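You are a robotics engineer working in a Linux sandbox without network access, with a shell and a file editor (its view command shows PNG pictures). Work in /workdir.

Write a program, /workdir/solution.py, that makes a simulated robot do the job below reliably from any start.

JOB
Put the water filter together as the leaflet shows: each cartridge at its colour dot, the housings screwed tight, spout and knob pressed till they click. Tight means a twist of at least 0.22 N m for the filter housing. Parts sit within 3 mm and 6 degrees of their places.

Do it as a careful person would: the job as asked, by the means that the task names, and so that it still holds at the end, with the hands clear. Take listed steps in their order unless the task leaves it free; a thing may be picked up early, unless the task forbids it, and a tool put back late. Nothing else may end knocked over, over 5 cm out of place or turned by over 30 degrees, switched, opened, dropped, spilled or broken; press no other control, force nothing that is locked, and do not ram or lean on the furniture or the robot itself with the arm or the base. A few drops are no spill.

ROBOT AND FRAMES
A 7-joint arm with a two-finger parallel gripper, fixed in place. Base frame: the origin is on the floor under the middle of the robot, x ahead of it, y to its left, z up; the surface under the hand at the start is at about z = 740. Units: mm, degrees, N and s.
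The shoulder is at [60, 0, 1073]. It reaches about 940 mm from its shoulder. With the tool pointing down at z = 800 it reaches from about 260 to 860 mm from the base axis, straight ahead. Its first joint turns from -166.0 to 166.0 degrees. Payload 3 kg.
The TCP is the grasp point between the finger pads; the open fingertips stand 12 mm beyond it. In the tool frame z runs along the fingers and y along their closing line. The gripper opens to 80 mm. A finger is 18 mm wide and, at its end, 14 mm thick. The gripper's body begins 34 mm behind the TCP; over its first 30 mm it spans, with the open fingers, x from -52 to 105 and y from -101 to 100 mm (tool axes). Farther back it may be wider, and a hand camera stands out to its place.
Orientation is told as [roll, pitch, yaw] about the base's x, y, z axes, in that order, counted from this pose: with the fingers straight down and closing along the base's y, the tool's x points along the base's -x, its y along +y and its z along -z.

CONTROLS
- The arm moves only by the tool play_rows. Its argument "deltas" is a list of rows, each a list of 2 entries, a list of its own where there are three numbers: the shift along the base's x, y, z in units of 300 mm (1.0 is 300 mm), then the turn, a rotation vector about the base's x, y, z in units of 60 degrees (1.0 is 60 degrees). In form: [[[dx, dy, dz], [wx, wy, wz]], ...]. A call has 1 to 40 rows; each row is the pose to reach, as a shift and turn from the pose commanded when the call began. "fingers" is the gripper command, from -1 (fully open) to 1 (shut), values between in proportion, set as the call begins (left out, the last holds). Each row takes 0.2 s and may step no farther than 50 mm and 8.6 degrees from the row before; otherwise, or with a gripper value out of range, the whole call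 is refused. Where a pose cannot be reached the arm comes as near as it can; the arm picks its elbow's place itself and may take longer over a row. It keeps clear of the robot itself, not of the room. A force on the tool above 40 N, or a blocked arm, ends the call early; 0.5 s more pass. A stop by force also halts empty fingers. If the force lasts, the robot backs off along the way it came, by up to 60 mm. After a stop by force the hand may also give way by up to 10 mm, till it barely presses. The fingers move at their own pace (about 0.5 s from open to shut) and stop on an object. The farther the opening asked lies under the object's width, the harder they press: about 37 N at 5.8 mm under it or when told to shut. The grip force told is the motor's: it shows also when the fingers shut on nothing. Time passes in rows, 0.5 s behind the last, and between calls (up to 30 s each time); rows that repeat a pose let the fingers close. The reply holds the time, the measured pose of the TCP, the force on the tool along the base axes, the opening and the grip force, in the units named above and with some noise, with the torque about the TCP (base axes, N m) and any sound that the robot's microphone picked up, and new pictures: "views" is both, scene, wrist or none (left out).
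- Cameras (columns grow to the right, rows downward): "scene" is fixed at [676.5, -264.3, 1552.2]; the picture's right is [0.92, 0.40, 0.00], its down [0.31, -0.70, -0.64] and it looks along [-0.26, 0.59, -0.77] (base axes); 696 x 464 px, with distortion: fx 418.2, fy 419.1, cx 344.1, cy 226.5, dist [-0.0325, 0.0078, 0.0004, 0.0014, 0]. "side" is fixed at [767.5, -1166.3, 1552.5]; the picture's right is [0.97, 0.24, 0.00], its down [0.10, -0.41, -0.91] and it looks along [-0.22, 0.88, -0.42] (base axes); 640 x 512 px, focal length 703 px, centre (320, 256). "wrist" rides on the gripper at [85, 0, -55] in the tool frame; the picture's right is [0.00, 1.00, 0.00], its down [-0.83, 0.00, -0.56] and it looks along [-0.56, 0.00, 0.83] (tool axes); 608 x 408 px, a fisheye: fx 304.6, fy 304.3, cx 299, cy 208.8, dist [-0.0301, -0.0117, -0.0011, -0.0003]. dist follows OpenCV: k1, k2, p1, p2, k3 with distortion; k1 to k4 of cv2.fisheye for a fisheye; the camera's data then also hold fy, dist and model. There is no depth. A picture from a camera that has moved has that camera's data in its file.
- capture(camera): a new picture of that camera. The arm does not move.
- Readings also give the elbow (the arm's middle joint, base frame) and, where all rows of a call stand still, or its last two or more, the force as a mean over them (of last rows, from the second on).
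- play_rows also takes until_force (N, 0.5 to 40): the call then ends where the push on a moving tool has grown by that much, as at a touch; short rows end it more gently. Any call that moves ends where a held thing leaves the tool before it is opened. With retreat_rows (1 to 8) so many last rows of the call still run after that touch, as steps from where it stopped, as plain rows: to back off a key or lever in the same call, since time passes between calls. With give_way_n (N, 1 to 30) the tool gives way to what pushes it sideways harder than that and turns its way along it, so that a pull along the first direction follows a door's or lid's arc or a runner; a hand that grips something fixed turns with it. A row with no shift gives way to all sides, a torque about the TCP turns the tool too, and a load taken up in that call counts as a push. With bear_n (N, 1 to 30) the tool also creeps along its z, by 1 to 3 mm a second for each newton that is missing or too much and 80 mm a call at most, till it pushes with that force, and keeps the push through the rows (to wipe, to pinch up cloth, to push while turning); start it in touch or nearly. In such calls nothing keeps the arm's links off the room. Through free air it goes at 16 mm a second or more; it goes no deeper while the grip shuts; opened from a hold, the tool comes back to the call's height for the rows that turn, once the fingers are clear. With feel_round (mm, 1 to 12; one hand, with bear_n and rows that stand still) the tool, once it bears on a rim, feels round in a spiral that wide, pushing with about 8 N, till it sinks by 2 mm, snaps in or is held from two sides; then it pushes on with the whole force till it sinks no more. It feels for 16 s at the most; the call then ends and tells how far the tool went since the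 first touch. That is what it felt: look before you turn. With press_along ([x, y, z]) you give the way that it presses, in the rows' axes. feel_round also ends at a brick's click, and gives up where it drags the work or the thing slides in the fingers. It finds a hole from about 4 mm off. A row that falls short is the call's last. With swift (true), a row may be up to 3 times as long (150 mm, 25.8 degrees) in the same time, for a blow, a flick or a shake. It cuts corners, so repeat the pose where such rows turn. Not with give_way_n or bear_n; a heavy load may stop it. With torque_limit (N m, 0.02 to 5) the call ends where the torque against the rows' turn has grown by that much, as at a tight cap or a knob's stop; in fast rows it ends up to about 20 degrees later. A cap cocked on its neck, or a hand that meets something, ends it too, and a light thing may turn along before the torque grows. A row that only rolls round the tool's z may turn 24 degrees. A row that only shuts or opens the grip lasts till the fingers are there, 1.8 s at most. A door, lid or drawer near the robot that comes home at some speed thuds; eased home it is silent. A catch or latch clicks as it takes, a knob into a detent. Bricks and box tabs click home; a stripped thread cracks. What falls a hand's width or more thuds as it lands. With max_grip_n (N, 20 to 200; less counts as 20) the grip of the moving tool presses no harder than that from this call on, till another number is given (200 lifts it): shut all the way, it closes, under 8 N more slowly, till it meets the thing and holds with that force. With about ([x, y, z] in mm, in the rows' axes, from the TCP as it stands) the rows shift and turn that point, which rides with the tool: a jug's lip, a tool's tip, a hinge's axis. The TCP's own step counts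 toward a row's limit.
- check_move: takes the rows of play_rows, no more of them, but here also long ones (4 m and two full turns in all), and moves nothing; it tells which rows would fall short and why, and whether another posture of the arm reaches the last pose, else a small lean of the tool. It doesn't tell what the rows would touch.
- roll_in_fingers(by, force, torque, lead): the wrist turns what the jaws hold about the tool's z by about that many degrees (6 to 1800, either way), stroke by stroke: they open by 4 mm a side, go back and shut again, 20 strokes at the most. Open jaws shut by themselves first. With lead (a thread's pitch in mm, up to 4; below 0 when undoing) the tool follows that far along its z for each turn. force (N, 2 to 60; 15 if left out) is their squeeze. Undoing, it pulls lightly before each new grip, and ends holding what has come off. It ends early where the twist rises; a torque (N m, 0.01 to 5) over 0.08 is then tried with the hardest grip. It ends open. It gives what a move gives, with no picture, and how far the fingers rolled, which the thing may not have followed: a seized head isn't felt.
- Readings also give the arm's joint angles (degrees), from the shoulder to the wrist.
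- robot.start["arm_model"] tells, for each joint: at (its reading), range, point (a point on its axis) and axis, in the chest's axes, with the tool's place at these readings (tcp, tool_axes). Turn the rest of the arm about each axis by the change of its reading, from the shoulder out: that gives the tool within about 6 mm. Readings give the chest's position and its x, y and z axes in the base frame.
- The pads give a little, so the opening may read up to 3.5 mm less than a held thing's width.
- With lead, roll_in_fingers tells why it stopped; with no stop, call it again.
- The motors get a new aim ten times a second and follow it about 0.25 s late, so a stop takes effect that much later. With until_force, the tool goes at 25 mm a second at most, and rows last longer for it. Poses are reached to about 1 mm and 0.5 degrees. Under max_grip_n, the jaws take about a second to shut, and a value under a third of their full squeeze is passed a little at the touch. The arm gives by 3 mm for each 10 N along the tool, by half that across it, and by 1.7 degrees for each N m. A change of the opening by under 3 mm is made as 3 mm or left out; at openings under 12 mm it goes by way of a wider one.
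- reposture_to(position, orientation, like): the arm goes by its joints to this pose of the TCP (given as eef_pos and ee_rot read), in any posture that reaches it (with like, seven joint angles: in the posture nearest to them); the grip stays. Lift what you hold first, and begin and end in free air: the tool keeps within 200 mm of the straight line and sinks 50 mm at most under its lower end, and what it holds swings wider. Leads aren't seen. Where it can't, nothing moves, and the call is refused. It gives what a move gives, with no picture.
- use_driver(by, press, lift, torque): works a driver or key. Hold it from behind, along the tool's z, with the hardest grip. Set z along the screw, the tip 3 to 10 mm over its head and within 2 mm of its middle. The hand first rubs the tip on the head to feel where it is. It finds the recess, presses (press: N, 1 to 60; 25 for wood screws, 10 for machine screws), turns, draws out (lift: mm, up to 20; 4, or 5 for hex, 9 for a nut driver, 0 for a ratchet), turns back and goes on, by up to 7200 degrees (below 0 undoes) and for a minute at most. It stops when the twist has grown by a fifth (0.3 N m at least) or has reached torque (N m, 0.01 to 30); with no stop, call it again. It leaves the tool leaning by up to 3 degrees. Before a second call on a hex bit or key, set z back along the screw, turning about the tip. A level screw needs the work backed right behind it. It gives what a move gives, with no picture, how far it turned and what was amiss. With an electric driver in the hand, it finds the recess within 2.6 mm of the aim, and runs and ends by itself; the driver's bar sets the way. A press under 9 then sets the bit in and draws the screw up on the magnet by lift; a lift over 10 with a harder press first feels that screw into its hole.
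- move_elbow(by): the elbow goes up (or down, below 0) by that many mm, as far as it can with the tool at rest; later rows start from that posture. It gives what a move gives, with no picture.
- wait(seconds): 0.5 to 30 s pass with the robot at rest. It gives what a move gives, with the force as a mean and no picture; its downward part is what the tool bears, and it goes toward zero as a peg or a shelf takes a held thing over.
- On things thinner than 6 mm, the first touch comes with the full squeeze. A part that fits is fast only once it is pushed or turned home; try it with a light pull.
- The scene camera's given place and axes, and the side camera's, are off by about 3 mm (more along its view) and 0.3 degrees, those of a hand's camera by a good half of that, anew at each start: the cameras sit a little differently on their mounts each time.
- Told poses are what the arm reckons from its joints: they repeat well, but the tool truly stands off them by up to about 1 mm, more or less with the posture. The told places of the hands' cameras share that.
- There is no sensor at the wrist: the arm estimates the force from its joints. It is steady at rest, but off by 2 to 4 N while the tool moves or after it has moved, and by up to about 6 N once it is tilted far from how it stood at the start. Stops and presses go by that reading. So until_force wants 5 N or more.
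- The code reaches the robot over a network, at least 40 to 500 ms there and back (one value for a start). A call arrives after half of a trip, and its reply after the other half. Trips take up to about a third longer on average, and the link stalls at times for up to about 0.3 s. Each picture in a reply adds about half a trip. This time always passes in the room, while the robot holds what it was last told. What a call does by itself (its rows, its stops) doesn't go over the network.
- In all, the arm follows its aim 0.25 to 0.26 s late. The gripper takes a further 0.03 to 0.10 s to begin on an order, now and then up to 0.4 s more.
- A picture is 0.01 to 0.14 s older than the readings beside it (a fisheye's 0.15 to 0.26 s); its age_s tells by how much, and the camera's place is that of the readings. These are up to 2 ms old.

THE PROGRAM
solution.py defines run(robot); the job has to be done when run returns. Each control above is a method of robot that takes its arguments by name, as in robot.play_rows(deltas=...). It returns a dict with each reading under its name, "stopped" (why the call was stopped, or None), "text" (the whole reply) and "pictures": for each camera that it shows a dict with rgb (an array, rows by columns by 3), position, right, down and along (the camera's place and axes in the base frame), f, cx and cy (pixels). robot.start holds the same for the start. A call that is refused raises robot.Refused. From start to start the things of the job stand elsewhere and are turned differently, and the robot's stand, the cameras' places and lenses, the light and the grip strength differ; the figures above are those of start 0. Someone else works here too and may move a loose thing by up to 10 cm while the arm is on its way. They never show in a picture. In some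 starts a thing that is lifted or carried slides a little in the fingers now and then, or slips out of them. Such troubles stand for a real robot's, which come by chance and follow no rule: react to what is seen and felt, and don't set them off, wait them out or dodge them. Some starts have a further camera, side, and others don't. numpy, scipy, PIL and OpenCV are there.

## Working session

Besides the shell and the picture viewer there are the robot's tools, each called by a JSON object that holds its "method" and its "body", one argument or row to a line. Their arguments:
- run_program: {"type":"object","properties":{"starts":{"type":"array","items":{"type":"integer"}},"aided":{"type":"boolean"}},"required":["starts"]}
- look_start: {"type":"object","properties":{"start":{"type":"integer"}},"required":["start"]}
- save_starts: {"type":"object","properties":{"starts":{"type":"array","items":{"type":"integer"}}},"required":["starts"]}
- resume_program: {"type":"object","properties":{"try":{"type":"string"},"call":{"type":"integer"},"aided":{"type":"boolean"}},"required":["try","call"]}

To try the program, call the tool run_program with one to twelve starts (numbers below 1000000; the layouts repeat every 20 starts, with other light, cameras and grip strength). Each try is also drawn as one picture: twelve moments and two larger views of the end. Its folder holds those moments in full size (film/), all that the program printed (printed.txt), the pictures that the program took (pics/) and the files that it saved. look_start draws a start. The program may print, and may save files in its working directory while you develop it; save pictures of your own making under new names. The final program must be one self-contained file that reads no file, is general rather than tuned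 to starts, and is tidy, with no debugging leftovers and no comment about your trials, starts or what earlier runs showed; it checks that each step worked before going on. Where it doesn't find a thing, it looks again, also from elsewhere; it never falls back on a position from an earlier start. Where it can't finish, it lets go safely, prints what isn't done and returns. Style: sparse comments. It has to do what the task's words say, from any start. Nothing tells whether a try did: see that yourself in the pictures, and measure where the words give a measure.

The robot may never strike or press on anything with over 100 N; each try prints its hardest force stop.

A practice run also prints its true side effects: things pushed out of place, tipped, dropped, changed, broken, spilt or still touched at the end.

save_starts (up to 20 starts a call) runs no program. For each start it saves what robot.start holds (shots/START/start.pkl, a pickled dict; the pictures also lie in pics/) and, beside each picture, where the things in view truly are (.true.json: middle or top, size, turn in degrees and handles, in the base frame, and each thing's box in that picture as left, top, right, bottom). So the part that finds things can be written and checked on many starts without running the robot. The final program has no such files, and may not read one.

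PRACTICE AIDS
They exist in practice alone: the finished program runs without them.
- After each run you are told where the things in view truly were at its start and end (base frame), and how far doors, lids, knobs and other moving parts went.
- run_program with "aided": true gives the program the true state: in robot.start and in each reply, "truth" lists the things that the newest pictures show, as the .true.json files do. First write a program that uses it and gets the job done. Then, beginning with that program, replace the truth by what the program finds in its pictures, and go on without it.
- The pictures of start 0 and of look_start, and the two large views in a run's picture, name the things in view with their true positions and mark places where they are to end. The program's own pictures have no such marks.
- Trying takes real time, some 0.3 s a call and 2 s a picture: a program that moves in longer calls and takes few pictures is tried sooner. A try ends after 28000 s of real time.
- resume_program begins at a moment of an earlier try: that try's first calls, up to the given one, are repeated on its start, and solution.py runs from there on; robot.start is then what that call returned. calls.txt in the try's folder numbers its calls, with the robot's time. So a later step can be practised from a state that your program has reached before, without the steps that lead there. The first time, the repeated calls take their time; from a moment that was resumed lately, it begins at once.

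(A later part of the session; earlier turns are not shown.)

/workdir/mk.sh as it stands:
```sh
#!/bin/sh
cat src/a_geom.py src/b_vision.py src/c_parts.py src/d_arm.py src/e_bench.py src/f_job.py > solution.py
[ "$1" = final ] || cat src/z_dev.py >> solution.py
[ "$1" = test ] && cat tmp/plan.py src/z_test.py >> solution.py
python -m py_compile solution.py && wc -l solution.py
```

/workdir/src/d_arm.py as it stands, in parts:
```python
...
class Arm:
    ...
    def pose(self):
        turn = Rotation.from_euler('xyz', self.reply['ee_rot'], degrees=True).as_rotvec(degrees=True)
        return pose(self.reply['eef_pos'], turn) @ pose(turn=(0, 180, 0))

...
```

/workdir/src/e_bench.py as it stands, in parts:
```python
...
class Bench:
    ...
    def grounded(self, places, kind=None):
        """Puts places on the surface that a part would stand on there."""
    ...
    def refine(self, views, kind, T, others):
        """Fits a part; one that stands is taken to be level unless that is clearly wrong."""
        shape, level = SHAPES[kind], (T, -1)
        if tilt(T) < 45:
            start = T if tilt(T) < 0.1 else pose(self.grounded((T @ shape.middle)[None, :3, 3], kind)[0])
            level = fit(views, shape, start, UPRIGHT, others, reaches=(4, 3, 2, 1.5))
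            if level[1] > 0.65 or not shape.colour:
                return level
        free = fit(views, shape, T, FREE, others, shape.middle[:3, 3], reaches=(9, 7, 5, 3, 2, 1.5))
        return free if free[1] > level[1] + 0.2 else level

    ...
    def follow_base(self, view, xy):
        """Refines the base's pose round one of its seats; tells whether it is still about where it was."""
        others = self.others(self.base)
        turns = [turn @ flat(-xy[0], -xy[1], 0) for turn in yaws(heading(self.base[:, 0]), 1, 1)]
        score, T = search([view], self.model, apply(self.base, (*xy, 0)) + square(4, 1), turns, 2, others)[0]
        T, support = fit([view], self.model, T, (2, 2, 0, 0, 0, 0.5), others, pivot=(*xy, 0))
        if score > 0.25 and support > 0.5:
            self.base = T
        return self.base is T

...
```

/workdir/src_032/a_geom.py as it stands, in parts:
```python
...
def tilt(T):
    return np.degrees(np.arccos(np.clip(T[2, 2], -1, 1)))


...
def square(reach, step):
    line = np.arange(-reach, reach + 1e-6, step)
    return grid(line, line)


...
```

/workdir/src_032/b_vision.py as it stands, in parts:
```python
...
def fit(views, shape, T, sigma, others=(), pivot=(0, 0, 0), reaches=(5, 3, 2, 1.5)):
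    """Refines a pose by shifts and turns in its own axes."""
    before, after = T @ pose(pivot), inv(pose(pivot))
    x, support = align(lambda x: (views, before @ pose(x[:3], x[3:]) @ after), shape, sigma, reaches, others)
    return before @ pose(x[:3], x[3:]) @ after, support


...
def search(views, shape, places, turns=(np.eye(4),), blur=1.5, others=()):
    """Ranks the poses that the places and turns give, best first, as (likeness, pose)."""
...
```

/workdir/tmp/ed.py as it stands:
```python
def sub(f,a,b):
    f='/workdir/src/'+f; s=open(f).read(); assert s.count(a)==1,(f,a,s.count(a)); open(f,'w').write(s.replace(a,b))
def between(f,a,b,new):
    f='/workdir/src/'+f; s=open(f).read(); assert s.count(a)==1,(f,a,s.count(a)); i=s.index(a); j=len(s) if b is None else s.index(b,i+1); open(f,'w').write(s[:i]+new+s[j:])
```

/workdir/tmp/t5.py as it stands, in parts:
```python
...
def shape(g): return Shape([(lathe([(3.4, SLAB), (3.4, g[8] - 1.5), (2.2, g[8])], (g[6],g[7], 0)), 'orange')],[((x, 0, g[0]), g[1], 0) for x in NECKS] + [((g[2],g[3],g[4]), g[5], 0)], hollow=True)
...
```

{"method": "run_program", "body": {
  "starts": [3,9],
  "aided": true
}}

```text
start 3: the program ran to its end; ended at 3119 s after 1366 calls; force stops 0; side effects: none; picture: runs/035_start3/film.png
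truly, at the start (base frame, mm): water filter base middle [471.0, 352.0, 767.0], turned -46.0 degrees; housing seal middle [191.0, 461.0, 754.0], turned 42.0 degrees; sediment cartridge middle [245.0, 677.0, 794.0], turned 42.0 degrees; cartridge cap middle [181.0, 541.0, 750.0], turned 42.0 degrees; housing seal middle [259.0, 522.0, 754.0], turned 42.0 degrees; carbon cartridge middle [107.0, 554.0, 794.0], turned 42.0 degrees; cartridge cap middle [250.0, 602.0, 750.0], turned 42.0 degrees; housing seal middle [328.0, 584.0, 754.0], turned 42.0 degrees; mineral cartridge middle [176.0, 616.0, 794.0], turned 42.0 degrees; cartridge cap middle [301.0, 648.0, 750.0], turned 42.0 degrees; spout trim ring middle [618.0, 2.0, 750.0], turned 45.0 degrees; filter housing middle [562.0, 78.0, 805.0], turned 45.0 degrees; filter housing middle [628.0, 142.0, 805.0], turned 45.0 degrees; filter housing middle [693.0, 207.0, 805.0], turned 45.0 degrees; swivel spout middle [754.0, 130.0, 828.0], turned -45.0 degrees; valve knob middle [665.0, 48.0, 753.0], turned 45.0 degrees
truly, at the end (base frame, mm): water filter base middle [471.0, 352.0, 767.0], turned -46.0 degrees; housing seal middle [191.0, 461.0, 754.0], turned 42.0 degrees; sediment cartridge middle [380.0, 437.0, 820.0], turned 9.0 degrees; cartridge cap middle [381.0, 437.0, 868.0], turned -41.0 degrees; housing seal middle [259.0, 522.0, 754.0], turned 42.0 degrees; carbon cartridge middle [442.0, 372.0, 820.0], turned 55.0 degrees; cartridge cap middle [248.0, 684.0, 750.0], turned 45.0 degrees; housing seal middle [328.0, 584.0, 754.0], turned 42.0 degrees; mineral cartridge middle [505.0, 307.0, 820.0], turned -40.0 degrees; cartridge cap middle [504.0, 307.0, 867.0], turned -47.0 degrees; spout trim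 ring middle [574.0, 263.0, 776.0], turned 179.0 degrees; filter housing middle [441.0, 372.0, 835.0], turned 18.0 degrees; filter housing middle [504.0, 307.0, 835.0], turned 38.0 degrees; filter housing middle [734.0, 196.0, 805.0], turned 45.0 degrees; swivel spout middle [557.0, 246.0, 858.0], turned -44.0 degrees; valve knob middle [545.0, 225.0, 780.0], turned 138.0 degrees
Trying the sediment cartridge again: the part slipped out of the fingers.
Trying the cap again: practice drop.
Trying the cap again: the cap does not go onto its seat.
Trying the cap again: the cap does not go onto its seat.
Trying the cap again: the hand has no room to take the cap.
GAVE UP cap no cap was found
Trying the housing again: the housing does not go onto its seat.
Trying the housing again: the housing does not go onto its seat.
Trying the housing again: the housing does not go onto its seat.
Trying the housing again: the housing does not go onto its seat.
Trying the housing again: the housing does not go onto its seat.
Trying the housing again: the housing does not go onto its seat.
GAVE UP housing the housing could not be fitted
Trying the housing again: practice drop.
Trying the knob again: practice drop.
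Trying the trim ring again: practice drop.
The water filter is put together.
cpu 291 looks 253

start 9: the program ran to its end; ended at 1953 s after 813 calls; force stops 0; side effects: none; picture: runs/035_start9/film.png
truly, at the start (base frame, mm): water filter base middle [454.0, 408.0, 767.0], turned -43.0 degrees; housing seal middle [149.0, 498.0, 754.0], turned 41.0 degrees; sediment cartridge middle [206.0, 713.0, 794.0], turned 41.0 degrees; cartridge cap middle [141.0, 578.0, 750.0], turned 41.0 degrees; housing seal middle [219.0, 559.0, 754.0], turned 41.0 degrees; carbon cartridge middle [67.0, 592.0, 794.0], turned 41.0 degrees; cartridge cap middle [210.0, 639.0, 750.0], turned 41.0 degrees; housing seal middle [288.0, 619.0, 754.0], turned 41.0 degrees; mineral cartridge middle [136.0, 653.0, 794.0], turned 41.0 degrees; cartridge cap middle [262.0, 684.0, 750.0], turned 41.0 degrees; spout trim ring middle [582.0, 36.0, 750.0], turned 45.0 degrees; filter housing middle [525.0, 111.0, 805.0], turned 45.0 degrees; filter housing middle [591.0, 176.0, 805.0], turned 45.0 degrees; filter housing middle [656.0, 241.0, 805.0], turned 45.0 degrees; swivel spout middle [718.0, 164.0, 828.0], turned -45.0 degrees; valve knob middle [628.0, 82.0, 753.0], turned 45.0 degrees
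truly, at the end (base frame, mm): water filter base middle [455.0, 408.0, 767.0], turned -43.0 degrees; housing seal middle [149.0, 498.0, 754.0], turned 41.0 degrees; sediment cartridge middle [358.0, 489.0, 820.0], turned 11.0 degrees; cartridge cap middle [358.0, 488.0, 867.0], turned -43.0 degrees; housing seal middle [219.0, 559.0, 754.0], turned 41.0 degrees; carbon cartridge middle [424.0, 427.0, 820.0], turned 57.0 degrees; cartridge cap middle [424.0, 426.0, 867.0], turned -15.0 degrees; housing seal middle [288.0, 619.0, 754.0], turned 41.0 degrees; mineral cartridge middle [489.0, 365.0, 820.0], turned -43.0 degrees; cartridge cap middle [489.0, 366.0, 867.0], turned 33.0 degrees; spout trim ring middle [561.0, 324.0, 776.0], turned -179.0 degrees; filter housing middle [358.0, 488.0, 835.0], turned 80.0 degrees; filter housing middle [424.0, 426.0, 835.0], turned 116.0 degrees; filter housing middle [489.0, 365.0, 835.0], turned 102.0 degrees; swivel spout middle [545.0, 307.0, 858.0], turned -44.0 degrees; valve knob middle [534.0, 284.0, 780.0], turned 136.0 degrees
Trying the sediment cartridge again: practice drop.
Trying the cap again: the cap does not go onto its seat.
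Trying the cap again: practice drop.
Trying the housing again: practice drop.
Trying the knob again: practice drop.
Trying the trim ring again: practice drop.
The water filter is put together.
cpu 91 looks 129
```

```bash
cd /workdir; grep -n -E '>> install|!!|##' runs/035_start9/trace.txt | head -50; cat tmp/blk.py tmp/seg.py
```

```text
121:>> install sediment cartridge (-125.0, 0.0) cpu 32
151:## UNWOUND [149.9, 440.5, 1133.1] [76.0, -19.3, 2.2, 130.0, 0.8, 69.4, -0.9] None
152:## TEST DROP ('cartridge', 0)
153:!! trouble in insert practice drop
298:>> install carbon cartridge (-35.0, 0.0) cpu 43
372:>> install mineral cartridge (55.0, 0.0) cpu 44
450:>> install cap (-125.0, 0.0) cpu 46
541:!! trouble in insert the cap does not go onto its seat
673:>> install cap (-35.0, 0.0) cpu 52
705:## TEST DROP ('cap', 1)
706:!! trouble in insert practice drop
847:>> install cap (55.0, 0.0) cpu 59
915:>> install housing (-125.0, 0.0) cpu 60
1008:>> install housing (-35.0, 0.0) cpu 61
1107:>> install housing (55.0, 0.0) cpu 62
1137:## TEST DROP ('housing', 2)
1138:!! trouble in insert practice drop
1283:>> install knob (143.1, -26.65) cpu 73
1313:## TEST DROP ('knob', 0)
1314:!! trouble in insert practice drop
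1414:>> install trim ring (135.1, 20.25) cpu 81
1440:## TEST DROP ('ring', 0)
1441:!! trouble in insert practice drop
1540:>> install spout (135.1, 20.25) cpu 90
import re,sys
r,kind,k=sys.argv[1],sys.argv[2],int(sys.argv[3]); pat=sys.argv[4] if len(sys.argv)>4 else '.'; a,b=map(int,(sys.argv[5] if len(sys.argv)>5 else '0,70').split(','))
B=[x for x in open(f'/workdir/runs/{r}/trace.txt').read().split('>> install ')[1:] if x.startswith(kind)][k]
L=[re.sub(r' cpu \d+| j7 \S+|moved \[.*?\] ','',l)[:165] for l in B.split('\n') if re.search(pat,l)]
print('\n'.join(L[a:b])); print('(%d lines)'%len(L))
import re,sys
L=open(f'/workdir/runs/{sys.argv[1]}/trace.txt').read().split('\n'); idx=[i for i,l in enumerate(L) if re.search(sys.argv[2],l)]
i=idx[int(sys.argv[3])]; a,b=int(sys.argv[4]),int(sys.argv[5]); keep=sys.argv[6] if len(sys.argv)>6 else '>>|!!|^[0-9]+ [0-9]'
K=[(j,l) for j,l in enumerate(L) if re.search(keep,l) or j==i]; k=[j for j,l in K].index(i)
for j,l in K[max(0,k-a):k+b+1]: print(re.sub(r' cpu \d+|moved \[.*?\] | M \S+','',l)[:160])
```

```bash
cd /workdir; grep -n -E '>> install|!!|##' runs/035_start3/trace.txt | head -70
```

```text
123:>> install sediment cartridge (-125.0, 0.0) cpu 33
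153:!! trouble in insert the part slipped out of the fingers
294:>> install carbon cartridge (-35.0, 0.0) cpu 41
373:>> install mineral cartridge (55.0, 0.0) cpu 43
456:>> install cap (-125.0, 0.0) cpu 44
526:>> install cap (-35.0, 0.0) cpu 45
554:## TEST DROP ('cap', 1)
555:!! trouble in insert practice drop
676:!! trouble in insert the cap does not go onto its seat
872:!! trouble in insert the cap does not go onto its seat
917:!! trouble in rearrange the hand has no room to take the cap
918:!! trouble in pick the hand has no room to take the cap
1257:!! trouble in pick no cap was found
1258:!! trouble in install no cap was found
1260:>> install cap (55.0, 0.0) cpu 128
1397:>> install housing (-125.0, 0.0) cpu 143
1474:!! trouble in insert the housing does not go onto its seat
1609:!! trouble in insert the housing does not go onto its seat
1782:!! trouble in insert the housing does not go onto its seat
1969:!! trouble in insert the housing does not go onto its seat
2159:!! trouble in insert the housing does not go onto its seat
2348:!! trouble in insert the housing does not go onto its seat
2349:!! trouble in install the housing could not be fitted
2359:>> install housing (-35.0, 0.0) cpu 254
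2491:>> install housing (55.0, 0.0) cpu 255
2519:## TEST DROP ('housing', 2)
2520:!! trouble in insert practice drop
2668:>> install knob (143.1, -26.65) cpu 265
2696:## TEST DROP ('knob', 0)
2697:!! trouble in insert practice drop
2832:>> install trim ring (135.1, 20.25) cpu 277
2857:## TEST DROP ('ring', 0)
2858:!! trouble in insert practice drop
2973:>> install spout (135.1, 20.25) cpu 288
```

```bash
cd /workdir; sed -n 450,600p runs/035_start9/trace.txt | sed -E 's/ cpu [0-9]+| j7 \S+|moved \[[^]]*\] //g' | grep -v -E 'search|fit (seal|housing|knob|sediment|carbon|mineral|trim|spout).*(XX)' | cut -c1-170 | head -90
```

```text
>> install cap (-125.0, 0.0)
>> pick cap
>> take cap
190 479.8 6   [488.2, 365.1, 1000.0] [-0.1, -0.1, 42.1] F [0.4, 0.4, -0.5] M 0.07 gap 2.9 0.2
191 483.4 14  g80 [140.7, 579.2, 1000.1] [-0.2, 0.1, 124.9] F [-0.2, -1.4, -0.9] M -0.05 gap 80.0 0.1
192 LOOK 37 [140.9, 579.1, 1000.1] [-0.2, 0.1, 124.9]
   fit seal [288.2 619.3 751.9|0.0 0.0 0] sup 0.89 err [0.2, 0.3, -0.1] tilt 0
   fit seal [219.2 559.1 751.8|0.0 0.0 0] sup 0.89 err [0.2, 0.1, -0.2] tilt 0
   fit seal [149.9 498.6 751.8|0.0 0.0 0] sup 0.88 err [0.9, 0.6, -0.2] tilt 0
   fit cap [210.7 639.1 743.9|0.0 0.0 0] sup 0.91 err [0.7, 0.1, 0.0] tilt 0
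   fit cap [140.9 578.7 743.9|0.0 0.0 0] sup 0.96 err [-0.1, 0.7, 0.0] tilt 0
   fit cap [262.6 684.4 744.0|0.0 0.0 0] sup 0.91 err [0.6, 0.4, 0.1] tilt 0
193 494.0 14 {'until': 8} g52 [141.1, 578.5, 793.0] [0.2, -0.1, 124.9] F [0.3, 0.3, 0.8] M 0.01 gap 52.1 0.1
194 LOOK 38 [141.2, 578.5, 793.1] [0.2, -0.1, 124.9]
   fit cap [141.6 578.2 744.3|0.0 0.0 0] sup 0.84 err [0.6, 0.2, 0.4] tilt 0
195 497.0 2 {'until': 8}  [141.8, 578.5, 774.0] [0.2, -0.1, 124.9] F [0.8, -0.6, 0.1] M -0.01 gap 52.1 0.1
196 499.2 7 {'until': 8}  [141.7, 578.4, 758.0] [-0.2, 0.1, 124.9] F [-0.1, 0.7, 0.7] M 0.06 gap 52.1 0.0
197 501.4 6  g0 [141.8, 578.4, 758.6] [-0.3, 0.1, 125.3] F [0.2, 0.3, 0.3] M 0.05 gap 42.6 31.0
>> lift
198 503.8 8   [141.9, 578.1, 783.6] [-0.3, 0.1, 125.3] F [-0.5, 0.2, -0.6] M -0.06 gap 42.6 31.0
>> insert cap (-125.0, 0.0)
>> bring cap (-125.0, 0.0)
>> carry
199 506.8 10   [141.9, 577.5, 999.6] [-0.3, 0.1, 125.3] F [-1.0, -0.1, -1.4] M -0.05 gap 42.6 31.3
200 510.2 13   [357.8, 489.1, 999.7] [0.0, 0.2, 47.0] F [-0.9, 0.0, 0.3] M 0.1 gap 42.6 30.9
201 LOOK 39 [357.9, 489.1, 999.7] [0.0, 0.2, 47.1]
   fit cap [358.3 489.4 986.2|0.4 -0.6 47] sup 0.95 err [0.3, -0.7, 0.3] tilt 1
   fit base [447.2 401.1 740.0|0.0 0.0 -42] sup 1.00 err [-1.3, -2.0, 0.0] tilt 0
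202 515.7 8 {'until': 8}  [354.3, 485.0, 918.7] [-0.9, 0.4, 47.9] F [0.0, -1.1, 0.7] M 0.07 gap 42.6 31.1
203 LOOK 40 [354.4, 485.0, 918.9] [-0.9, 0.4, 47.9]
   fit cap [354.9 485.2 904.9|-0.1 -0.2 48] sup 1.00 err [-0.1, -0.9, 1.0] tilt 0
   fit base [444.5 399.4 740.0|0.0 0.0 -41] sup 1.00 err [-4.1, -3.7, 0.0] tilt 0
   fit sediment cartridge [352.3 482.1 770.0|-0.9 1.6 -131] sup 0.29 err [-6.4, -5.6, -0.0] tilt 0
204 519.1 3 {'until': 8}  [349.9, 481.6, 888.6] [-1.0, 0.5, 48.9] F [1.1, -1.6, 1.2] M 0.04 gap 42.6 31.1
205 521.9 14 {'until': 7}  [350.3, 482.0, 884.5] [-1.0, 0.4, 49.3] F [-1.0, -0.4, 0.6] M 0.14 gap 42.6 31.2 STOP row 10: touch
206 523.8 11 {'until': 7}  [350.3, 481.5, 884.5] [-0.8, 0.8, 49.3] F [-0.7, -1.9, 1.0] M 0.05 gap 42.6 31.4 STOP row 6: touch
207 526.0 7 {'bear_': 7}  [349.9, 482.1, 884.5] [-0.9, 0.5, 49.2] F [0.4, -2.2, 6.4] M 0.02 gap 42.6 31.3
208 528.4 8   [349.5, 481.7, 916.1] [-0.7, 0.8, 49.3] F [-0.1, -0.4, -0.3] M -0.05 gap 42.6 31.1
>> bring cap (-125.0, 0.0)
209 LOOK 41 [349.6, 481.6, 916.0] [-0.7, 0.8, 49.3]
   fit cap [350.2 481.6 902.0|-0.1 -0.8 49] sup 0.95 err [0.2, -0.5, 0.1] tilt 0
   fit base [442.6 398.1 740.0|0.0 0.0 -40] sup 1.00 err [-6.0, -5.0, 0.0] tilt 0
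210 531.0 2 {'until': 8}  [346.1, 478.3, 918.6] [-1.2, 1.7, 45.0] F [-0.3, -0.6, 0.2] M 0.18 gap 42.6 30.9
211 LOOK 42 [346.3, 478.3, 918.5] [-1.2, 1.7, 45.0]
   fit cap [346.8 478.4 904.7|0.3 0.1 45] sup 0.99 err [-0.2, -0.6, 0.8] tilt 1
   fit base [440.6 396.2 740.0|0.0 0.0 -39] sup 1.00 err [-7.9, -7.0, 0.0] tilt 0
   fit sediment cartridge [344.7 475.2 770.0|-0.1 1.2 -129] sup 0.12 err [-13.4, -12.8, 0.0] tilt 0
212 534.5 3 {'until': 8}  [343.3, 475.6, 889.1] [-1.4, 1.3, 46.0] F [-1.2, -1.3, 0.1] M 0.02 gap 42.6 30.6
213 535.7 2   [343.5, 474.9, 889.4] [-1.4, 1.3, 46.0] F [-1.2, -0.7, -0.4] M 0.01 gap 42.6 30.8
214 536.9 2   [343.4, 474.9, 889.3] [-1.4, 1.3, 46.0] F [-1.2, -0.8, -0.4] M 0.0 gap 42.6 31.2
215 539.6 15 {'until': 7}  [343.6, 475.1, 884.1] [-1.3, 1.1, 46.0] F [-0.4, -0.2, 0.3] M 0.0 gap 42.6 30.7 STOP row 9: touch
216 541.4 10 {'until': 7}  [343.4, 475.2, 884.1] [-1.3, 1.1, 46.0] F [-0.5, -1.6, 0.5] M -0.02 gap 42.6 30.2 STOP row 5: touch
217 543.6 7 {'bear_': 7}  [343.8, 475.9, 884.1] [-1.2, 1.2, 45.9] F [0.2, -1.8, 5.7] M -0.06 gap 42.6 31.4
218 546.0 8   [342.8, 474.4, 916.0] [-1.3, 1.6, 46.3] F [-0.1, -0.3, 0.6] M -0.01 gap 42.6 31.3
>> bring cap (-125.0, 0.0)
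219 LOOK 43 [342.8, 474.4, 915.8] [-1.3, 1.6, 46.3]
   fit cap [342.9 474.3 902.3|-0.9 -1.2 46] sup 0.99 err [-0.1, -0.8, 1.4] tilt 2
   fit base [438.6 394.5 740.0|0.0 0.0 -38] sup 1.00 err [-9.9, -8.6, 0.0] tilt 0
   fit sediment cartridge [340.7 473.1 770.0|0.9 0.6 -128] sup 0.10 err [-16.5, -15.4, 0.0] tilt 0
220 549.5 3 {'until': 8}  [341.3, 472.8, 888.9] [-1.3, 2.9, 46.9] F [-0.2, -0.1, -0.4] M 0.07 gap 42.6 30.8
221 550.7 2   [341.2, 472.8, 889.0] [-1.3, 2.9, 46.9] F [-0.2, -0.2, -0.5] M 0.06 gap 42.6 31.0
222 551.9 2   [341.2, 472.8, 889.0] [-1.3, 2.9, 46.9] F [-0.2, -0.1, -0.5] M 0.06 gap 42.6 30.7
223 553.1 2   [341.2, 472.8, 889.0] [-1.3, 2.9, 46.9] F [-0.1, -0.2, -0.6] M 0.07 gap 42.6 30.9
224 554.3 2   [341.9, 473.8, 888.6] [-1.5, 3.1, 47.2] F [1.0, -0.4, -0.6] M 0.06 gap 42.6 31.1
225 556.8 14 {'until': 7}  [341.3, 474.0, 884.5] [-1.6, 3.1, 47.2] F [-0.2, -0.1, 1.1] M 0.05 gap 42.6 31.3 STOP row 8: touch
226 558.6 11 {'until': 7}  [341.6, 474.4, 884.4] [-1.6, 3.1, 47.2] F [-0.9, 0.4, 1.1] M -0.01 gap 42.6 30.8 STOP row 5: touch
227 560.8 7 {'bear_': 7}  [341.2, 474.7, 884.2] [-1.7, 2.6, 47.2] F [-0.8, -0.1, 7.4] M -0.06 gap 42.6 30.9
228 563.2 8   [340.8, 472.1, 914.1] [-1.3, 3.5, 47.2] F [0.0, -0.7, -1.5] M -0.07 gap 42.6 30.5
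>> bring cap (-125.0, 0.0)
229 LOOK 44 [340.8, 472.0, 915.2] [-1.3, 3.5, 47.2]
   fit cap [341.2 471.8 901.4|-0.2 -0.9 47] sup 0.97 err [0.2, -0.3, 0.5] tilt 1
   fit base [440.6 396.2 740.0|0.0 0.0 -39] sup 1.00 err [-7.9, -6.9, 0.0] tilt 0
   fit sediment cartridge [343.8 476.1 770.0|0.1 0.8 -129] sup 0.12 err [-14.1, -12.2, -0.0] tilt 0
230 566.7 3 {'until': 8}  [342.4, 474.6, 888.2] [-1.5, 4.2, 45.7] F [-0.2, -0.1, 0.1] M 0.0 gap 42.6 31.0
231 569.4 14 {'until': 7}  [342.9, 475.5, 884.4] [-1.7, 4.2, 46.0] F [-0.8, -1.3, -0.1] M 0.05 gap 42.6 31.3 STOP row 9: touch
232 571.5 11 {'until': 7}  [343.0, 474.4, 883.9] [-1.8, 3.9, 45.9] F [-0.8, 0.1, 0.3] M 0.1 gap 42.6 31.2 STOP row 6: touch
233 573.7 7 {'bear_': 7}  [343.4, 475.2, 883.8] [-1.7, 4.0, 45.9] F [-1.1, -1.2, 5.9] M 0.08 gap 42.6 30.9
234 576.1 8   [341.4, 474.2, 915.6] [-2.0, 4.6, 46.4] F [-1.2, -1.0, -0.7] M -0.02 gap 42.6 31.2
!! trouble in insert the cap does not go onto its seat
>> take_stock cap (-125.0, 0.0)
>> free_hand
>> put_down
>> carry
235 578.1 6   [341.8, 474.0, 1000.5] [-2.0, 4.6, 46.4] F [-0.6, -0.5, -0.5] M 0.02 gap 42.6 30.9
236 581.7 14   [141.2, 578.6, 999.4] [-0.1, 0.0, 125.0] F [0.1, -0.6, -1.1] M 0.1 gap 42.6 30.5
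237 591.1 14 {'until': 8}  [141.6, 578.4, 789.0] [-0.5, 0.2, 125.4] F [-0.7, -1.3, 0.5] M -0.04 gap 42.6 30.8
238 595.9 20 {'until': 6}  [141.7, 579.0, 759.1] [-0.1, 0.1, 125.4] F [-1.1, -0.1, 0.9] M 0.07 gap 42.6 30.6 STOP row 20: touch
239 597.3 3 {'until': 6}  [142.1, 578.9, 758.9] [-0.4, 0.0, 125.4] F [-2.2, 0.3, 4.4] M 0.12 gap 42.6 31.0
240 598.9 3  g51.7 [142.3, 578.4, 756.2] [-0.4, 0.0, 125.4] F [-1.9, 0.0, 0.8] M 0.03 gap 51.7 0.1
>> find_base
```

```bash
cd /workdir; sed -n 526,1258p runs/035_start3/trace.txt | grep -E '>>|!!|FOUND|fit base|SEAT' | sed -E 's/ cpu [0-9]+| j7 \S+|moved \[[^]]*\] //g' | awk '!/fit base/ || ++n%3==0' | cut -c1-200 | head -120
```

```text
>> install cap (-35.0, 0.0)
>> pick cap
>> take cap
>> lift
>> insert cap (-35.0, 0.0)
!! trouble in insert practice drop
>> take_stock cap (-35.0, 0.0)
>> free_hand
>> find_base
>> inspect cap (-35.0, 0.0)
   SEAT cap None
>> scan cartridge tray
   FOUND cap True ['1.00 [248.2 600.3 744.0|0.0 0.0 0] err [0.2, -0.7, 0.1] tilt 0', '1.00 [301.2 648.7 744.0|0.0 0.0 0] err [0.2, 0.7, 0.1] tilt 0', '0.86 [461.3 405.1 735.7|0.2 1.2 -0] err [81.3, -3
   FOUND seal True ['0.94 [327.6 583.6 751.9|0.0 0.0 0] err [-0.4, -0.4, -0.1] tilt 0', '0.94 [259.0 522.2 751.9|0.0 0.0 0] err [0.0, 0.2, -0.1] tilt 0', '0.92 [190.6 460.9 752.0|0.0 0.0 0] err [-0.4,
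>> pick cap
>> take cap
>> lift
>> insert cap (-35.0, 0.0)
>> bring cap (-35.0, 0.0)
>> carry
   fit base [461.4 341.2 740.0|0.0 0.0 -43] sup 0.86 err [-3.8, -5.3, 0.0] tilt 0
>> bring cap (-35.0, 0.0)
>> bring cap (-35.0, 0.0)
   fit base [461.3 341.1 740.0|0.0 0.0 -43] sup 0.83 err [-3.9, -5.3, 0.0] tilt 0
>> bring cap (-35.0, 0.0)
!! trouble in insert the cap does not go onto its seat
>> take_stock cap (-35.0, 0.0)
>> free_hand
>> put_down
>> carry
>> find_base
>> inspect cap (-35.0, 0.0)
   SEAT cap None
>> scan cartridge tray
   fit base [226.0 560.2 740.0|0.0 0.0 42] sup 0.43 err [-239.3, 213.7, 0.0] tilt 0
   FOUND cap True ['1.00 [247.3 600.4 744.0|0.0 0.0 0] err [0.3, -0.6, 0.1] tilt 0', '1.00 [301.7 648.9 744.0|0.0 0.0 0] err [0.7, 0.9, 0.1] tilt 0', '0.89 [440.0 413.4 770.0|0.0 0.0 0] err [60.0, -25
   FOUND seal True ['0.95 [327.8 583.6 752.0|0.0 0.0 0] err [-0.2, -0.4, -0.0] tilt 0', '0.92 [191.0 461.0 752.0|0.0 0.0 0] err [-0.0, 0.0, -0.0] tilt 0', '0.92 [259.4 522.3 752.0|0.0 0.0 0] err [0.4,
>> pick cap
>> rearrange cap
>> take cap
>> scan cartridge tray
   FOUND cap True ['0.99 [301.5 648.5 744.0|0.0 0.0 0] err [0.5, 0.5, 0.1] tilt 0', '0.96 [247.1 684.9 744.0|0.0 0.0 0] err [-0.9, 0.9, 0.1] tilt 0', '0.92 [439.6 413.6 770.0|0.0 0.0 0] err [59.6, -25
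   FOUND seal True ['0.93 [327.7 583.5 752.0|0.0 0.0 0] err [-0.3, -0.5, -0.0] tilt 0', '0.92 [259.2 522.1 752.0|0.0 0.0 0] err [0.2, 0.1, -0.0] tilt 0', '0.92 [190.9 460.8 752.0|0.0 0.0 0] err [-0.1,
>> rearrange cap
>> take cap
>> lift
>> put_down
>> carry
>> take cap
>> lift
>> insert cap (-35.0, 0.0)
>> bring cap (-35.0, 0.0)
>> carry
   fit base [460.6 340.3 740.0|0.0 0.0 -43] sup 0.79 err [-4.7, -6.2, 0.0] tilt 0
>> bring cap (-35.0, 0.0)
>> bring cap (-35.0, 0.0)
>> carry
   fit base [461.7 342.0 740.0|0.0 0.0 -43] sup 0.84 err [-3.5, -4.5, 0.0] tilt 0
>> bring cap (-35.0, 0.0)
!! trouble in insert the cap does not go onto its seat
>> take_stock cap (-35.0, 0.0)
>> free_hand
>> put_down
>> carry
>> find_base
   fit base [463.6 343.2 740.0|0.0 0.0 -44] sup 0.85 err [-1.6, -3.3, 0.0] tilt 0
>> inspect cap (-35.0, 0.0)
   SEAT cap None
>> scan cartridge tray
   FOUND cap True ['1.00 [247.5 684.6 744.0|0.0 0.0 0] err [-0.5, 0.6, 0.1] tilt 0', '0.91 [438.9 414.5 770.0|0.0 0.0 0] err [58.9, -24.5, -90.9] tilt 1']
   FOUND seal True ['0.94 [259.4 522.2 752.0|0.0 0.0 0] err [0.4, 0.2, -0.0] tilt 0', '0.93 [327.8 583.6 752.0|0.0 0.0 0] err [-0.2, -0.4, -0.0] tilt 0', '0.92 [191.0 461.0 752.0|0.0 0.0 0] err [0.0, 
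>> pick cap
>> rearrange cap
!! trouble in rearrange the hand has no room to take the cap
!! trouble in pick the hand has no room to take the cap
>> take_stock cap (-35.0, 0.0)
>> free_hand
>> find_base
>> inspect cap (-35.0, 0.0)
   SEAT cap None
>> scan cartridge tray
   fit base [225.9 560.3 740.0|0.0 0.0 42] sup 0.47 err [-239.3, 213.8, 0.0] tilt 0
   FOUND cap True ['1.00 [247.2 685.2 744.0|0.0 0.0 0] err [-0.8, 1.2, 0.1] tilt 0', '0.46 [438.0 414.9 770.0|0.0 0.0 0] err [58.0, -24.1, -90.9] tilt 1']
   FOUND seal True ['0.94 [327.8 583.8 751.9|0.0 0.0 0] err [-0.2, -0.2, -0.1] tilt 0', '0.93 [259.3 522.4 751.9|0.0 0.0 0] err [0.3, 0.4, -0.1] tilt 0', '0.93 [190.9 461.1 751.9|0.0 0.0 0] err [-0.1,
   FOUND cap False ['0.91 [318.6 307.9 755.7|3.8 -19.2 1] err [-2.0, 6.9, 15.4] tilt 0', '0.42 [437.4 415.1 770.0|0.0 0.0 0] err [57.4, -23.9, -90.9] tilt 1']
>> pick cap
>> rearrange cap
>> take cap
>> scan cartridge tray
   FOUND cap True ['0.99 [247.3 684.3 744.0|0.0 0.0 0] err [-0.7, 0.3, 0.1] tilt 0', '0.46 [439.6 413.4 770.0|0.0 0.0 0] err [59.6, -25.6, -90.9] tilt 1']
   FOUND seal True ['0.94 [327.7 583.2 752.0|0.0 0.0 0] err [-0.3, -0.8, -0.0] tilt 0', '0.93 [259.2 521.8 752.0|0.0 0.0 0] err [0.2, -0.2, -0.0] tilt 0', '0.93 [190.6 460.6 752.0|0.0 0.0 0] err [-0.4
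   FOUND cap False ['0.89 [318.0 307.2 755.8|4.2 -17.9 1] err [-2.5, 6.3, 15.6] tilt 0', '0.47 [438.4 413.8 770.0|0.0 0.0 0] err [58.4, -25.2, -90.9] tilt 1']
>> rearrange cap
>> take cap
>> scan cartridge tray
   FOUND cap True ['1.00 [247.3 684.8 744.0|0.0 0.0 0] err [-0.7, 0.8, 0.1] tilt 0', '0.50 [439.8 413.4 770.0|0.0 0.0 0] err [59.8, -25.6, -90.9] tilt 1']
   FOUND seal True ['0.95 [327.8 583.3 752.0|0.0 0.0 0] err [-0.2, -0.7, -0.0] tilt 0', '0.94 [259.3 522.0 752.0|0.0 0.0 0] err [0.3, -0.0, -0.0] tilt 0', '0.93 [190.8 460.6 752.0|0.0 0.0 0] err [-0.2
   FOUND cap False ['0.88 [317.5 307.3 756.6|6.0 -17.9 1] err [-2.9, 6.4, 16.4] tilt 0', '0.38 [436.3 415.2 770.0|0.0 0.0 0] err [56.3, -23.8, -90.9] tilt 1']
>> rearrange cap
>> take cap
>> scan cartridge tray
   fit base [227.0 558.8 740.0|0.0 0.0 42] sup 0.40 err [-238.2, 212.4, 0.0] tilt 0
   FOUND cap True ['0.98 [247.2 685.2 744.0|0.0 0.0 0] err [-0.8, 1.2, 0.1] tilt 0', '0.47 [439.6 413.9 770.0|0.0 0.0 0] err [59.6, -25.1, -90.9] tilt 1']
   FOUND seal True ['0.95 [259.2 522.1 751.9|0.0 0.0 0] err [0.2, 0.1, -0.1] tilt 0', '0.94 [327.7 583.5 752.0|0.0 0.0 0] err [-0.3, -0.5, -0.0] tilt 0', '0.92 [190.7 460.9 751.9|0.0 0.0 0] err [-0.3,
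   FOUND cap False ['0.92 [318.2 307.2 755.2|6.5 -17.8 1] err [-2.1, 6.3, 14.9] tilt 0', '0.38 [436.5 415.2 770.0|0.0 0.0 0] err [56.5, -23.8, -90.9] tilt 1']
>> rearrange cap
>> take cap
>> scan cartridge tray
   FOUND cap True ['0.98 [247.1 684.8 744.0|0.0 0.0 0] err [-0.9, 0.8, 0.1] tilt 0', '0.50 [439.7 413.4 770.0|0.0 0.0 0] err [59.7, -25.6, -90.9] tilt 1']
   FOUND seal True ['0.94 [327.6 583.6 752.0|0.0 0.0 0] err [-0.4, -0.4, -0.0] tilt 0', '0.93 [259.1 522.1 752.0|0.0 0.0 0] err [0.1, 0.1, -0.0] tilt 0', '0.93 [190.5 460.8 752.0|0.0 0.0 0] err [-0.5,
   FOUND cap False ['0.91 [317.7 307.2 755.8|5.3 -18.8 1] err [-2.7, 6.2, 15.6] tilt 0', '0.42 [436.6 415.3 770.0|0.0 0.0 0] err [56.6, -23.7, -90.9] tilt 1']
>> rearrange cap
>> take cap
>> scan cartridge tray
   FOUND cap True ['0.96 [247.0 684.7 744.0|0.0 0.0 0] err [-1.0, 0.7, 0.1] tilt 0', '0.50 [439.9 413.3 770.0|0.0 0.0 0] err [59.9, -25.7, -90.9] tilt 1']
   FOUND seal True ['0.94 [327.8 583.5 752.0|0.0 0.0 0] err [-0.2, -0.5, -0.0] tilt 0', '0.93 [190.7 460.8 752.0|0.0 0.0 0] err [-0.3, -0.2, -0.0] tilt 0', '0.93 [259.3 522.1 752.0|0.0 0.0 0] err [0.3
   FOUND cap False ['0.89 [317.7 307.5 756.1|5.8 -17.4 1] err [-2.7, 6.7, 15.8] tilt 0', '0.50 [438.5 413.9 770.0|0.0 0.0 0] err [58.5, -25.1, -90.9] tilt 1']
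>> rearrange cap
>> take cap
>> scan cartridge tray
```

```bash
cd /workdir; for r in 035_start3 035_start9; do for k in "housing 2" "knob 0" "trim 0"; do echo "== $r $k"; python tmp/blk.py $r $k '>> (rearr|scan|take |put_d)|!!|FOUND (housing|knob|trim)' 0,14 | cut -c1-150 | grep -v -E "FOUND .*\[\]"; done; done
```

```text
== 035_start3 housing 2
>> take housing
!! trouble in insert practice drop
>> scan housing tray
   FOUND housing True ['0.84 [607.2 99.7 744.0|0.0 0.0 0] err [0.2, -1.3, 0.2] tilt 0', '0.81 [732.8 195.7 744.0|0.0 0.0 0] err [-1.2, -0.3, 0.2] tilt
   FOUND knob True ['0.98 [664.0 47.1 744.0|0.0 0.0 0] err [-1.0, -0.9, 0.5] tilt 0']
   FOUND trim ring True ['0.67 [617.7 0.8 744.0|0.0 0.0 0] err [-0.3, -1.2, -0.0] tilt 0']
>> take housing
(7 lines)
== 035_start3 knob 0
>> take knob
!! trouble in insert practice drop
>> scan housing tray
   FOUND housing True ['0.81 [733.1 196.2 744.0|0.0 0.0 0] err [-0.9, 0.2, 0.2] tilt 0']
   FOUND knob True ['0.99 [664.7 46.4 744.0|0.0 0.0 0] err [-0.3, -0.6, 0.5] tilt 0']
   FOUND trim ring True ['0.62 [617.6 1.7 744.0|0.0 0.0 0] err [-0.4, -0.3, -0.0] tilt 0']
   FOUND trim ring True ['0.67 [617.7 0.9 744.0|0.0 0.0 0] err [-0.3, -1.1, 0.0] tilt 0', '0.52 [795.9 175.5 740.0|0.0 0.0 0] err [177.9, 173.5, -4.0]
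>> take knob
(9 lines)
== 035_start3 trim 0
>> take trim ring
!! trouble in insert practice drop
>> scan housing tray
   FOUND housing True ['0.80 [732.9 196.1 744.0|0.0 0.0 0] err [-1.1, 0.1, 0.3] tilt 0']
   FOUND trim ring True ['0.68 [617.1 1.8 744.0|0.0 0.0 0] err [-0.9, -0.2, -0.0] tilt 0', '0.51 [789.6 239.5 740.0|0.0 0.0 0] err [171.6, 237.5, -4.0
>> take trim ring
(6 lines)
== 035_start9 housing 2
>> take housing
!! trouble in insert practice drop
>> scan housing tray
   FOUND housing True ['0.83 [699.1 229.3 744.0|0.0 0.0 0] err [1.1, 0.3, 0.3] tilt 0']
   FOUND knob True ['1.00 [628.5 82.6 744.0|0.0 0.0 0] err [0.5, 0.6, 0.5] tilt 0']
   FOUND trim ring True ['0.69 [582.1 36.8 744.0|0.0 0.0 0] err [0.1, 0.8, -0.0] tilt 0', '0.37 [568.3 331.4 770.0|0.0 0.0 0] err [-13.7, 295.4, 26.0]
>> take housing
(7 lines)
== 035_start9 knob 0
>> take knob
!! trouble in insert practice drop
>> scan housing tray
   FOUND knob True ['1.00 [628.6 82.0 744.0|0.0 0.0 0] err [0.6, 1.0, 0.5] tilt 0']
   FOUND trim ring True ['0.72 [582.9 36.9 744.0|0.0 0.0 0] err [0.9, 0.9, -0.0] tilt 0', '0.35 [569.3 330.3 770.0|0.0 0.0 0] err [-12.7, 294.3, 26.0]
>> take knob
(6 lines)
== 035_start9 trim 0
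>> take trim ring
!! trouble in insert practice drop
>> scan housing tray
   FOUND trim ring True ['0.74 [572.8 31.4 744.0|0.0 0.0 0] err [0.8, 0.4, 0.0] tilt 0']
>> take trim ring
(5 lines)
```

```bash
cd /workdir/tmp; cat > p1.py <<'EOF'
from ed import *
sub('e_bench.py','''            start = T if tilt(T) < 0.1 else pose(self.grounded((T @ shape.middle)[None, :3, 3], kind)[0])
''','''            nearby = self.grounded((T @ shape.middle)[:3, 3] + square(18, 2), kind)
            start = T if tilt(T) < 0.1 else search(views, shape, nearby, others=others)[0][1]
''')
sub('e_bench.py','''        T, support = fit([view], self.model, T, (2, 2, 0, 0, 0, 0.5), others, pivot=(*xy, 0))
''','''        kept, moved = (fit([view], self.model, U, (2, 2, 0, 0, 0, 0.5), others, pivot=(*xy, 0)) for U in (self.base, T))
        T, support = moved if moved[1] > kept[1] + 0.05 else kept
''')
EOF
python p1.py; cd ..; ./mk.sh
```

```text
1419 solution.py
```

{"method": "run_program", "body": {
  "starts": [222,243,264,285]
}}

```text
start 222: the program ran to its end; ended at 1567 s after 737 calls; force stops 0; side effects: none; picture: runs/036_start222/film.png
truly, at the start (base frame, mm): water filter base middle [412.0, 299.0, 767.0], turned -42.0 degrees; housing seal middle [126.0, 438.0, 754.0], turned 39.0 degrees; sediment cartridge middle [192.0, 651.0, 794.0], turned 39.0 degrees; cartridge cap middle [121.0, 518.0, 750.0], turned 39.0 degrees; housing seal middle [198.0, 495.0, 754.0], turned 39.0 degrees; carbon cartridge middle [48.0, 536.0, 794.0], turned 39.0 degrees; cartridge cap middle [192.0, 576.0, 750.0], turned 39.0 degrees; housing seal middle [270.0, 553.0, 754.0], turned 39.0 degrees; mineral cartridge middle [120.0, 593.0, 794.0], turned 39.0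 degrees; cartridge cap middle [246.0, 619.0, 750.0], turned 39.0 degrees; spout trim ring middle [583.0, -32.0, 750.0], turned 45.0 degrees; filter housing middle [527.0, 43.0, 805.0], turned 45.0 degrees; filter housing middle [592.0, 108.0, 805.0], turned 45.0 degrees; filter housing middle [657.0, 173.0, 805.0], turned 45.0 degrees; swivel spout middle [719.0, 96.0, 828.0], turned -45.0 degrees; valve knob middle [629.0, 14.0, 753.0], turned 45.0 degrees
truly, at the end (base frame, mm): water filter base middle [413.0, 299.0, 767.0], turned -42.0 degrees; housing seal middle [316.0, 378.0, 772.0], turned -15.0 degrees; sediment cartridge middle [316.0, 378.0, 820.0], turned 14.0 degrees; cartridge cap middle [316.0, 379.0, 867.0], turned -29.0 degrees; housing seal middle [383.0, 316.0, 772.0], turned -65.0 degrees; carbon cartridge middle [382.0, 318.0, 820.0], turned -34.0 degrees; cartridge cap middle [383.0, 318.0, 867.0], turned -9.0 degrees; housing seal middle [449.0, 256.0, 772.0], turned -85.0 degrees; mineral cartridge middle [449.0, 257.0, 820.0], turned -43.0 degrees; cartridge cap middle [449.0, 257.0, 867.0], turned 36.0 degrees; spout trim ring middle [521.0, 217.0, 776.0], turned -177.0 degrees; filter housing middle [316.0, 377.0, 835.0], turned 72.0 degrees; filter housing middle [382.0, 317.0, 835.0], turned 33.0 degrees; filter housing middle [449.0, 256.0, 835.0], turned 63.0 degrees; swivel spout middle [506.0, 200.0, 858.0], turned -42.0 degrees; valve knob middle [496.0, 177.0, 780.0], turned 144.0 degrees
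The water filter is put together.
cpu 50 looks 97

start 243: the program ran to its end; ended at 1558 s after 739 calls; force stops 0; side effects: none; picture: runs/036_start243/film.png
truly, at the start (base frame, mm): water filter base middle [471.0, 352.0, 767.0], turned -46.0 degrees; housing seal middle [191.0, 461.0, 754.0], turned 42.0 degrees; sediment cartridge middle [245.0, 677.0, 794.0], turned 42.0 degrees; cartridge cap middle [181.0, 541.0, 750.0], turned 42.0 degrees; housing seal middle [259.0, 522.0, 754.0], turned 42.0 degrees; carbon cartridge middle [107.0, 554.0, 794.0], turned 42.0 degrees; cartridge cap middle [250.0, 602.0, 750.0], turned 42.0 degrees; housing seal middle [328.0, 584.0, 754.0], turned 42.0 degrees; mineral cartridge middle [176.0, 616.0, 794.0], turned 42.0 degrees; cartridge cap middle [301.0, 648.0, 750.0], turned 42.0 degrees; spout trim ring middle [618.0, 2.0, 750.0], turned 45.0 degrees; filter housing middle [562.0, 77.0, 805.0], turned 45.0 degrees; filter housing middle [628.0, 142.0, 805.0], turned 45.0 degrees; filter housing middle [693.0, 207.0, 805.0], turned 45.0 degrees; swivel spout middle [754.0, 130.0, 828.0], turned -45.0 degrees; valve knob middle [665.0, 48.0, 753.0], turned 45.0 degrees
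truly, at the end (base frame, mm): water filter base middle [470.0, 353.0, 767.0], turned -46.0 degrees; housing seal middle [377.0, 438.0, 772.0], turned -13.0 degrees; sediment cartridge middle [378.0, 438.0, 820.0], turned 9.0 degrees; cartridge cap middle [378.0, 439.0, 867.0], turned -9.0 degrees; housing seal middle [440.0, 374.0, 772.0], turned -24.0 degrees; carbon cartridge middle [441.0, 373.0, 820.0], turned 55.0 degrees; cartridge cap middle [441.0, 374.0, 867.0], turned -17.0 degrees; housing seal middle [504.0, 309.0, 772.0], turned -69.0 degrees; mineral cartridge middle [504.0, 309.0, 820.0], turned -40.0 degrees; cartridge cap middle [504.0, 309.0, 868.0], turned -38.0 degrees; spout trim ring middle [572.0, 265.0, 776.0], turned -168.0 degrees; filter housing middle [377.0, 437.0, 835.0], turned 82.0 degrees; filter housing middle [440.0, 373.0, 835.0], turned 113.0 degrees; filter housing middle [503.0, 308.0, 835.0], turned 56.0 degrees; swivel spout middle [556.0, 249.0, 858.0], turned -46.0 degrees; valve knob middle [545.0, 226.0, 780.0], turned 139.0 degrees
The water filter is put together.
cpu 52 looks 96

start 264: the program ran to its end; ended at 1448 s after 696 calls; force stops 0; side effects: none; picture: runs/036_start264/film.png
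truly, at the start (base frame, mm): water filter base middle [444.0, 399.0, 767.0], turned -43.0 degrees; housing seal middle [160.0, 502.0, 754.0], turned 52.0 degrees; sediment cartridge middle [173.0, 724.0, 794.0], turned 52.0 degrees; cartridge cap middle [136.0, 579.0, 750.0], turned 52.0 degrees; housing seal middle [216.0, 575.0, 754.0], turned 52.0 degrees; carbon cartridge middle [61.0, 579.0, 794.0], turned 52.0 degrees; cartridge cap middle [192.0, 652.0, 750.0], turned 52.0 degrees; housing seal middle [272.0, 648.0, 754.0], turned 52.0 degrees; mineral cartridge middle [117.0, 652.0, 794.0], turned 52.0 degrees; cartridge cap middle [234.0, 707.0, 750.0], turned 52.0 degrees; spout trim ring middle [583.0, 39.0, 750.0], turned 45.0 degrees; filter housing middle [527.0, 114.0, 805.0], turned 45.0 degrees; filter housing middle [592.0, 179.0, 805.0], turned 45.0 degrees; filter housing middle [657.0, 244.0, 805.0], turned 45.0 degrees; swivel spout middle [719.0, 167.0, 828.0], turned -45.0 degrees; valve knob middle [629.0, 85.0, 753.0], turned 45.0 degrees
truly, at the end (base frame, mm): water filter base middle [444.0, 398.0, 767.0], turned -43.0 degrees; housing seal middle [348.0, 478.0, 772.0], turned -5.0 degrees; sediment cartridge middle [348.0, 478.0, 820.0], turned 12.0 degrees; cartridge cap middle [349.0, 477.0, 867.0], turned -6.0 degrees; housing seal middle [414.0, 417.0, 772.0], turned -15.0 degrees; carbon cartridge middle [414.0, 417.0, 820.0], turned 65.0 degrees; cartridge cap middle [414.0, 417.0, 867.0], turned -11.0 degrees; housing seal middle [480.0, 355.0, 772.0], turned -72.0 degrees; mineral cartridge middle [480.0, 355.0, 820.0], turned -31.0 degrees; cartridge cap middle [480.0, 356.0, 867.0], turned 34.0 degrees; spout trim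 ring middle [551.0, 316.0, 776.0], turned -177.0 degrees; filter housing middle [347.0, 477.0, 835.0], turned 85.0 degrees; filter housing middle [413.0, 416.0, 835.0], turned 110.0 degrees; filter housing middle [479.0, 355.0, 835.0], turned 60.0 degrees; swivel spout middle [536.0, 298.0, 858.0], turned -43.0 degrees; valve knob middle [526.0, 275.0, 780.0], turned 142.0 degrees
The water filter is put together.
cpu 50 looks 96

start 285: the program ran to its end; ended at 1557 s after 733 calls; force stops 0; side effects: none; picture: runs/036_start285/film.png
truly, at the start (base frame, mm): water filter base middle [440.0, 397.0, 767.0], turned -43.0 degrees; housing seal middle [149.0, 508.0, 754.0], turned 46.0 degrees; sediment cartridge middle [188.0, 727.0, 794.0], turned 46.0 degrees; cartridge cap middle [134.0, 587.0, 750.0], turned 46.0 degrees; housing seal middle [213.0, 573.0, 754.0], turned 46.0 degrees; carbon cartridge middle [59.0, 595.0, 794.0], turned 46.0 degrees; cartridge cap middle [198.0, 652.0, 750.0], turned 46.0 degrees; housing seal middle [277.0, 639.0, 754.0], turned 46.0 degrees; mineral cartridge middle [124.0, 661.0, 794.0], turned 46.0 degrees; cartridge cap middle [246.0, 702.0, 750.0], turned 46.0 degrees; spout trim ring middle [583.0, 39.0, 750.0], turned 45.0 degrees; filter housing middle [527.0, 114.0, 805.0], turned 45.0 degrees; filter housing middle [592.0, 179.0, 805.0], turned 45.0 degrees; filter housing middle [657.0, 244.0, 805.0], turned 45.0 degrees; swivel spout middle [719.0, 167.0, 828.0], turned -45.0 degrees; valve knob middle [629.0, 85.0, 753.0], turned 45.0 degrees
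truly, at the end (base frame, mm): water filter base middle [440.0, 396.0, 767.0], turned -43.0 degrees; housing seal middle [343.0, 475.0, 772.0], turned -10.0 degrees; sediment cartridge middle [344.0, 476.0, 820.0], turned 17.0 degrees; cartridge cap middle [345.0, 476.0, 867.0], turned -17.0 degrees; housing seal middle [410.0, 415.0, 772.0], turned -20.0 degrees; carbon cartridge middle [410.0, 414.0, 820.0], turned 63.0 degrees; cartridge cap middle [410.0, 414.0, 867.0], turned -17.0 degrees; housing seal middle [476.0, 353.0, 772.0], turned -67.0 degrees; mineral cartridge middle [476.0, 353.0, 820.0], turned -39.0 degrees; cartridge cap middle [476.0, 353.0, 867.0], turned 54.0 degrees; spout trim ring middle [547.0, 313.0, 776.0], turned -178.0 degrees; filter housing middle [343.0, 475.0, 835.0], turned 85.0 degrees; filter housing middle [409.0, 414.0, 835.0], turned 111.0 degrees; filter housing middle [475.0, 352.0, 835.0], turned 61.0 degrees; swivel spout middle [531.0, 295.0, 858.0], turned -43.0 degrees; valve knob middle [521.0, 273.0, 780.0], turned 135.0 degrees
Trying the spout again: the spout has not clicked.
The water filter is put together.
cpu 52 looks 102
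```

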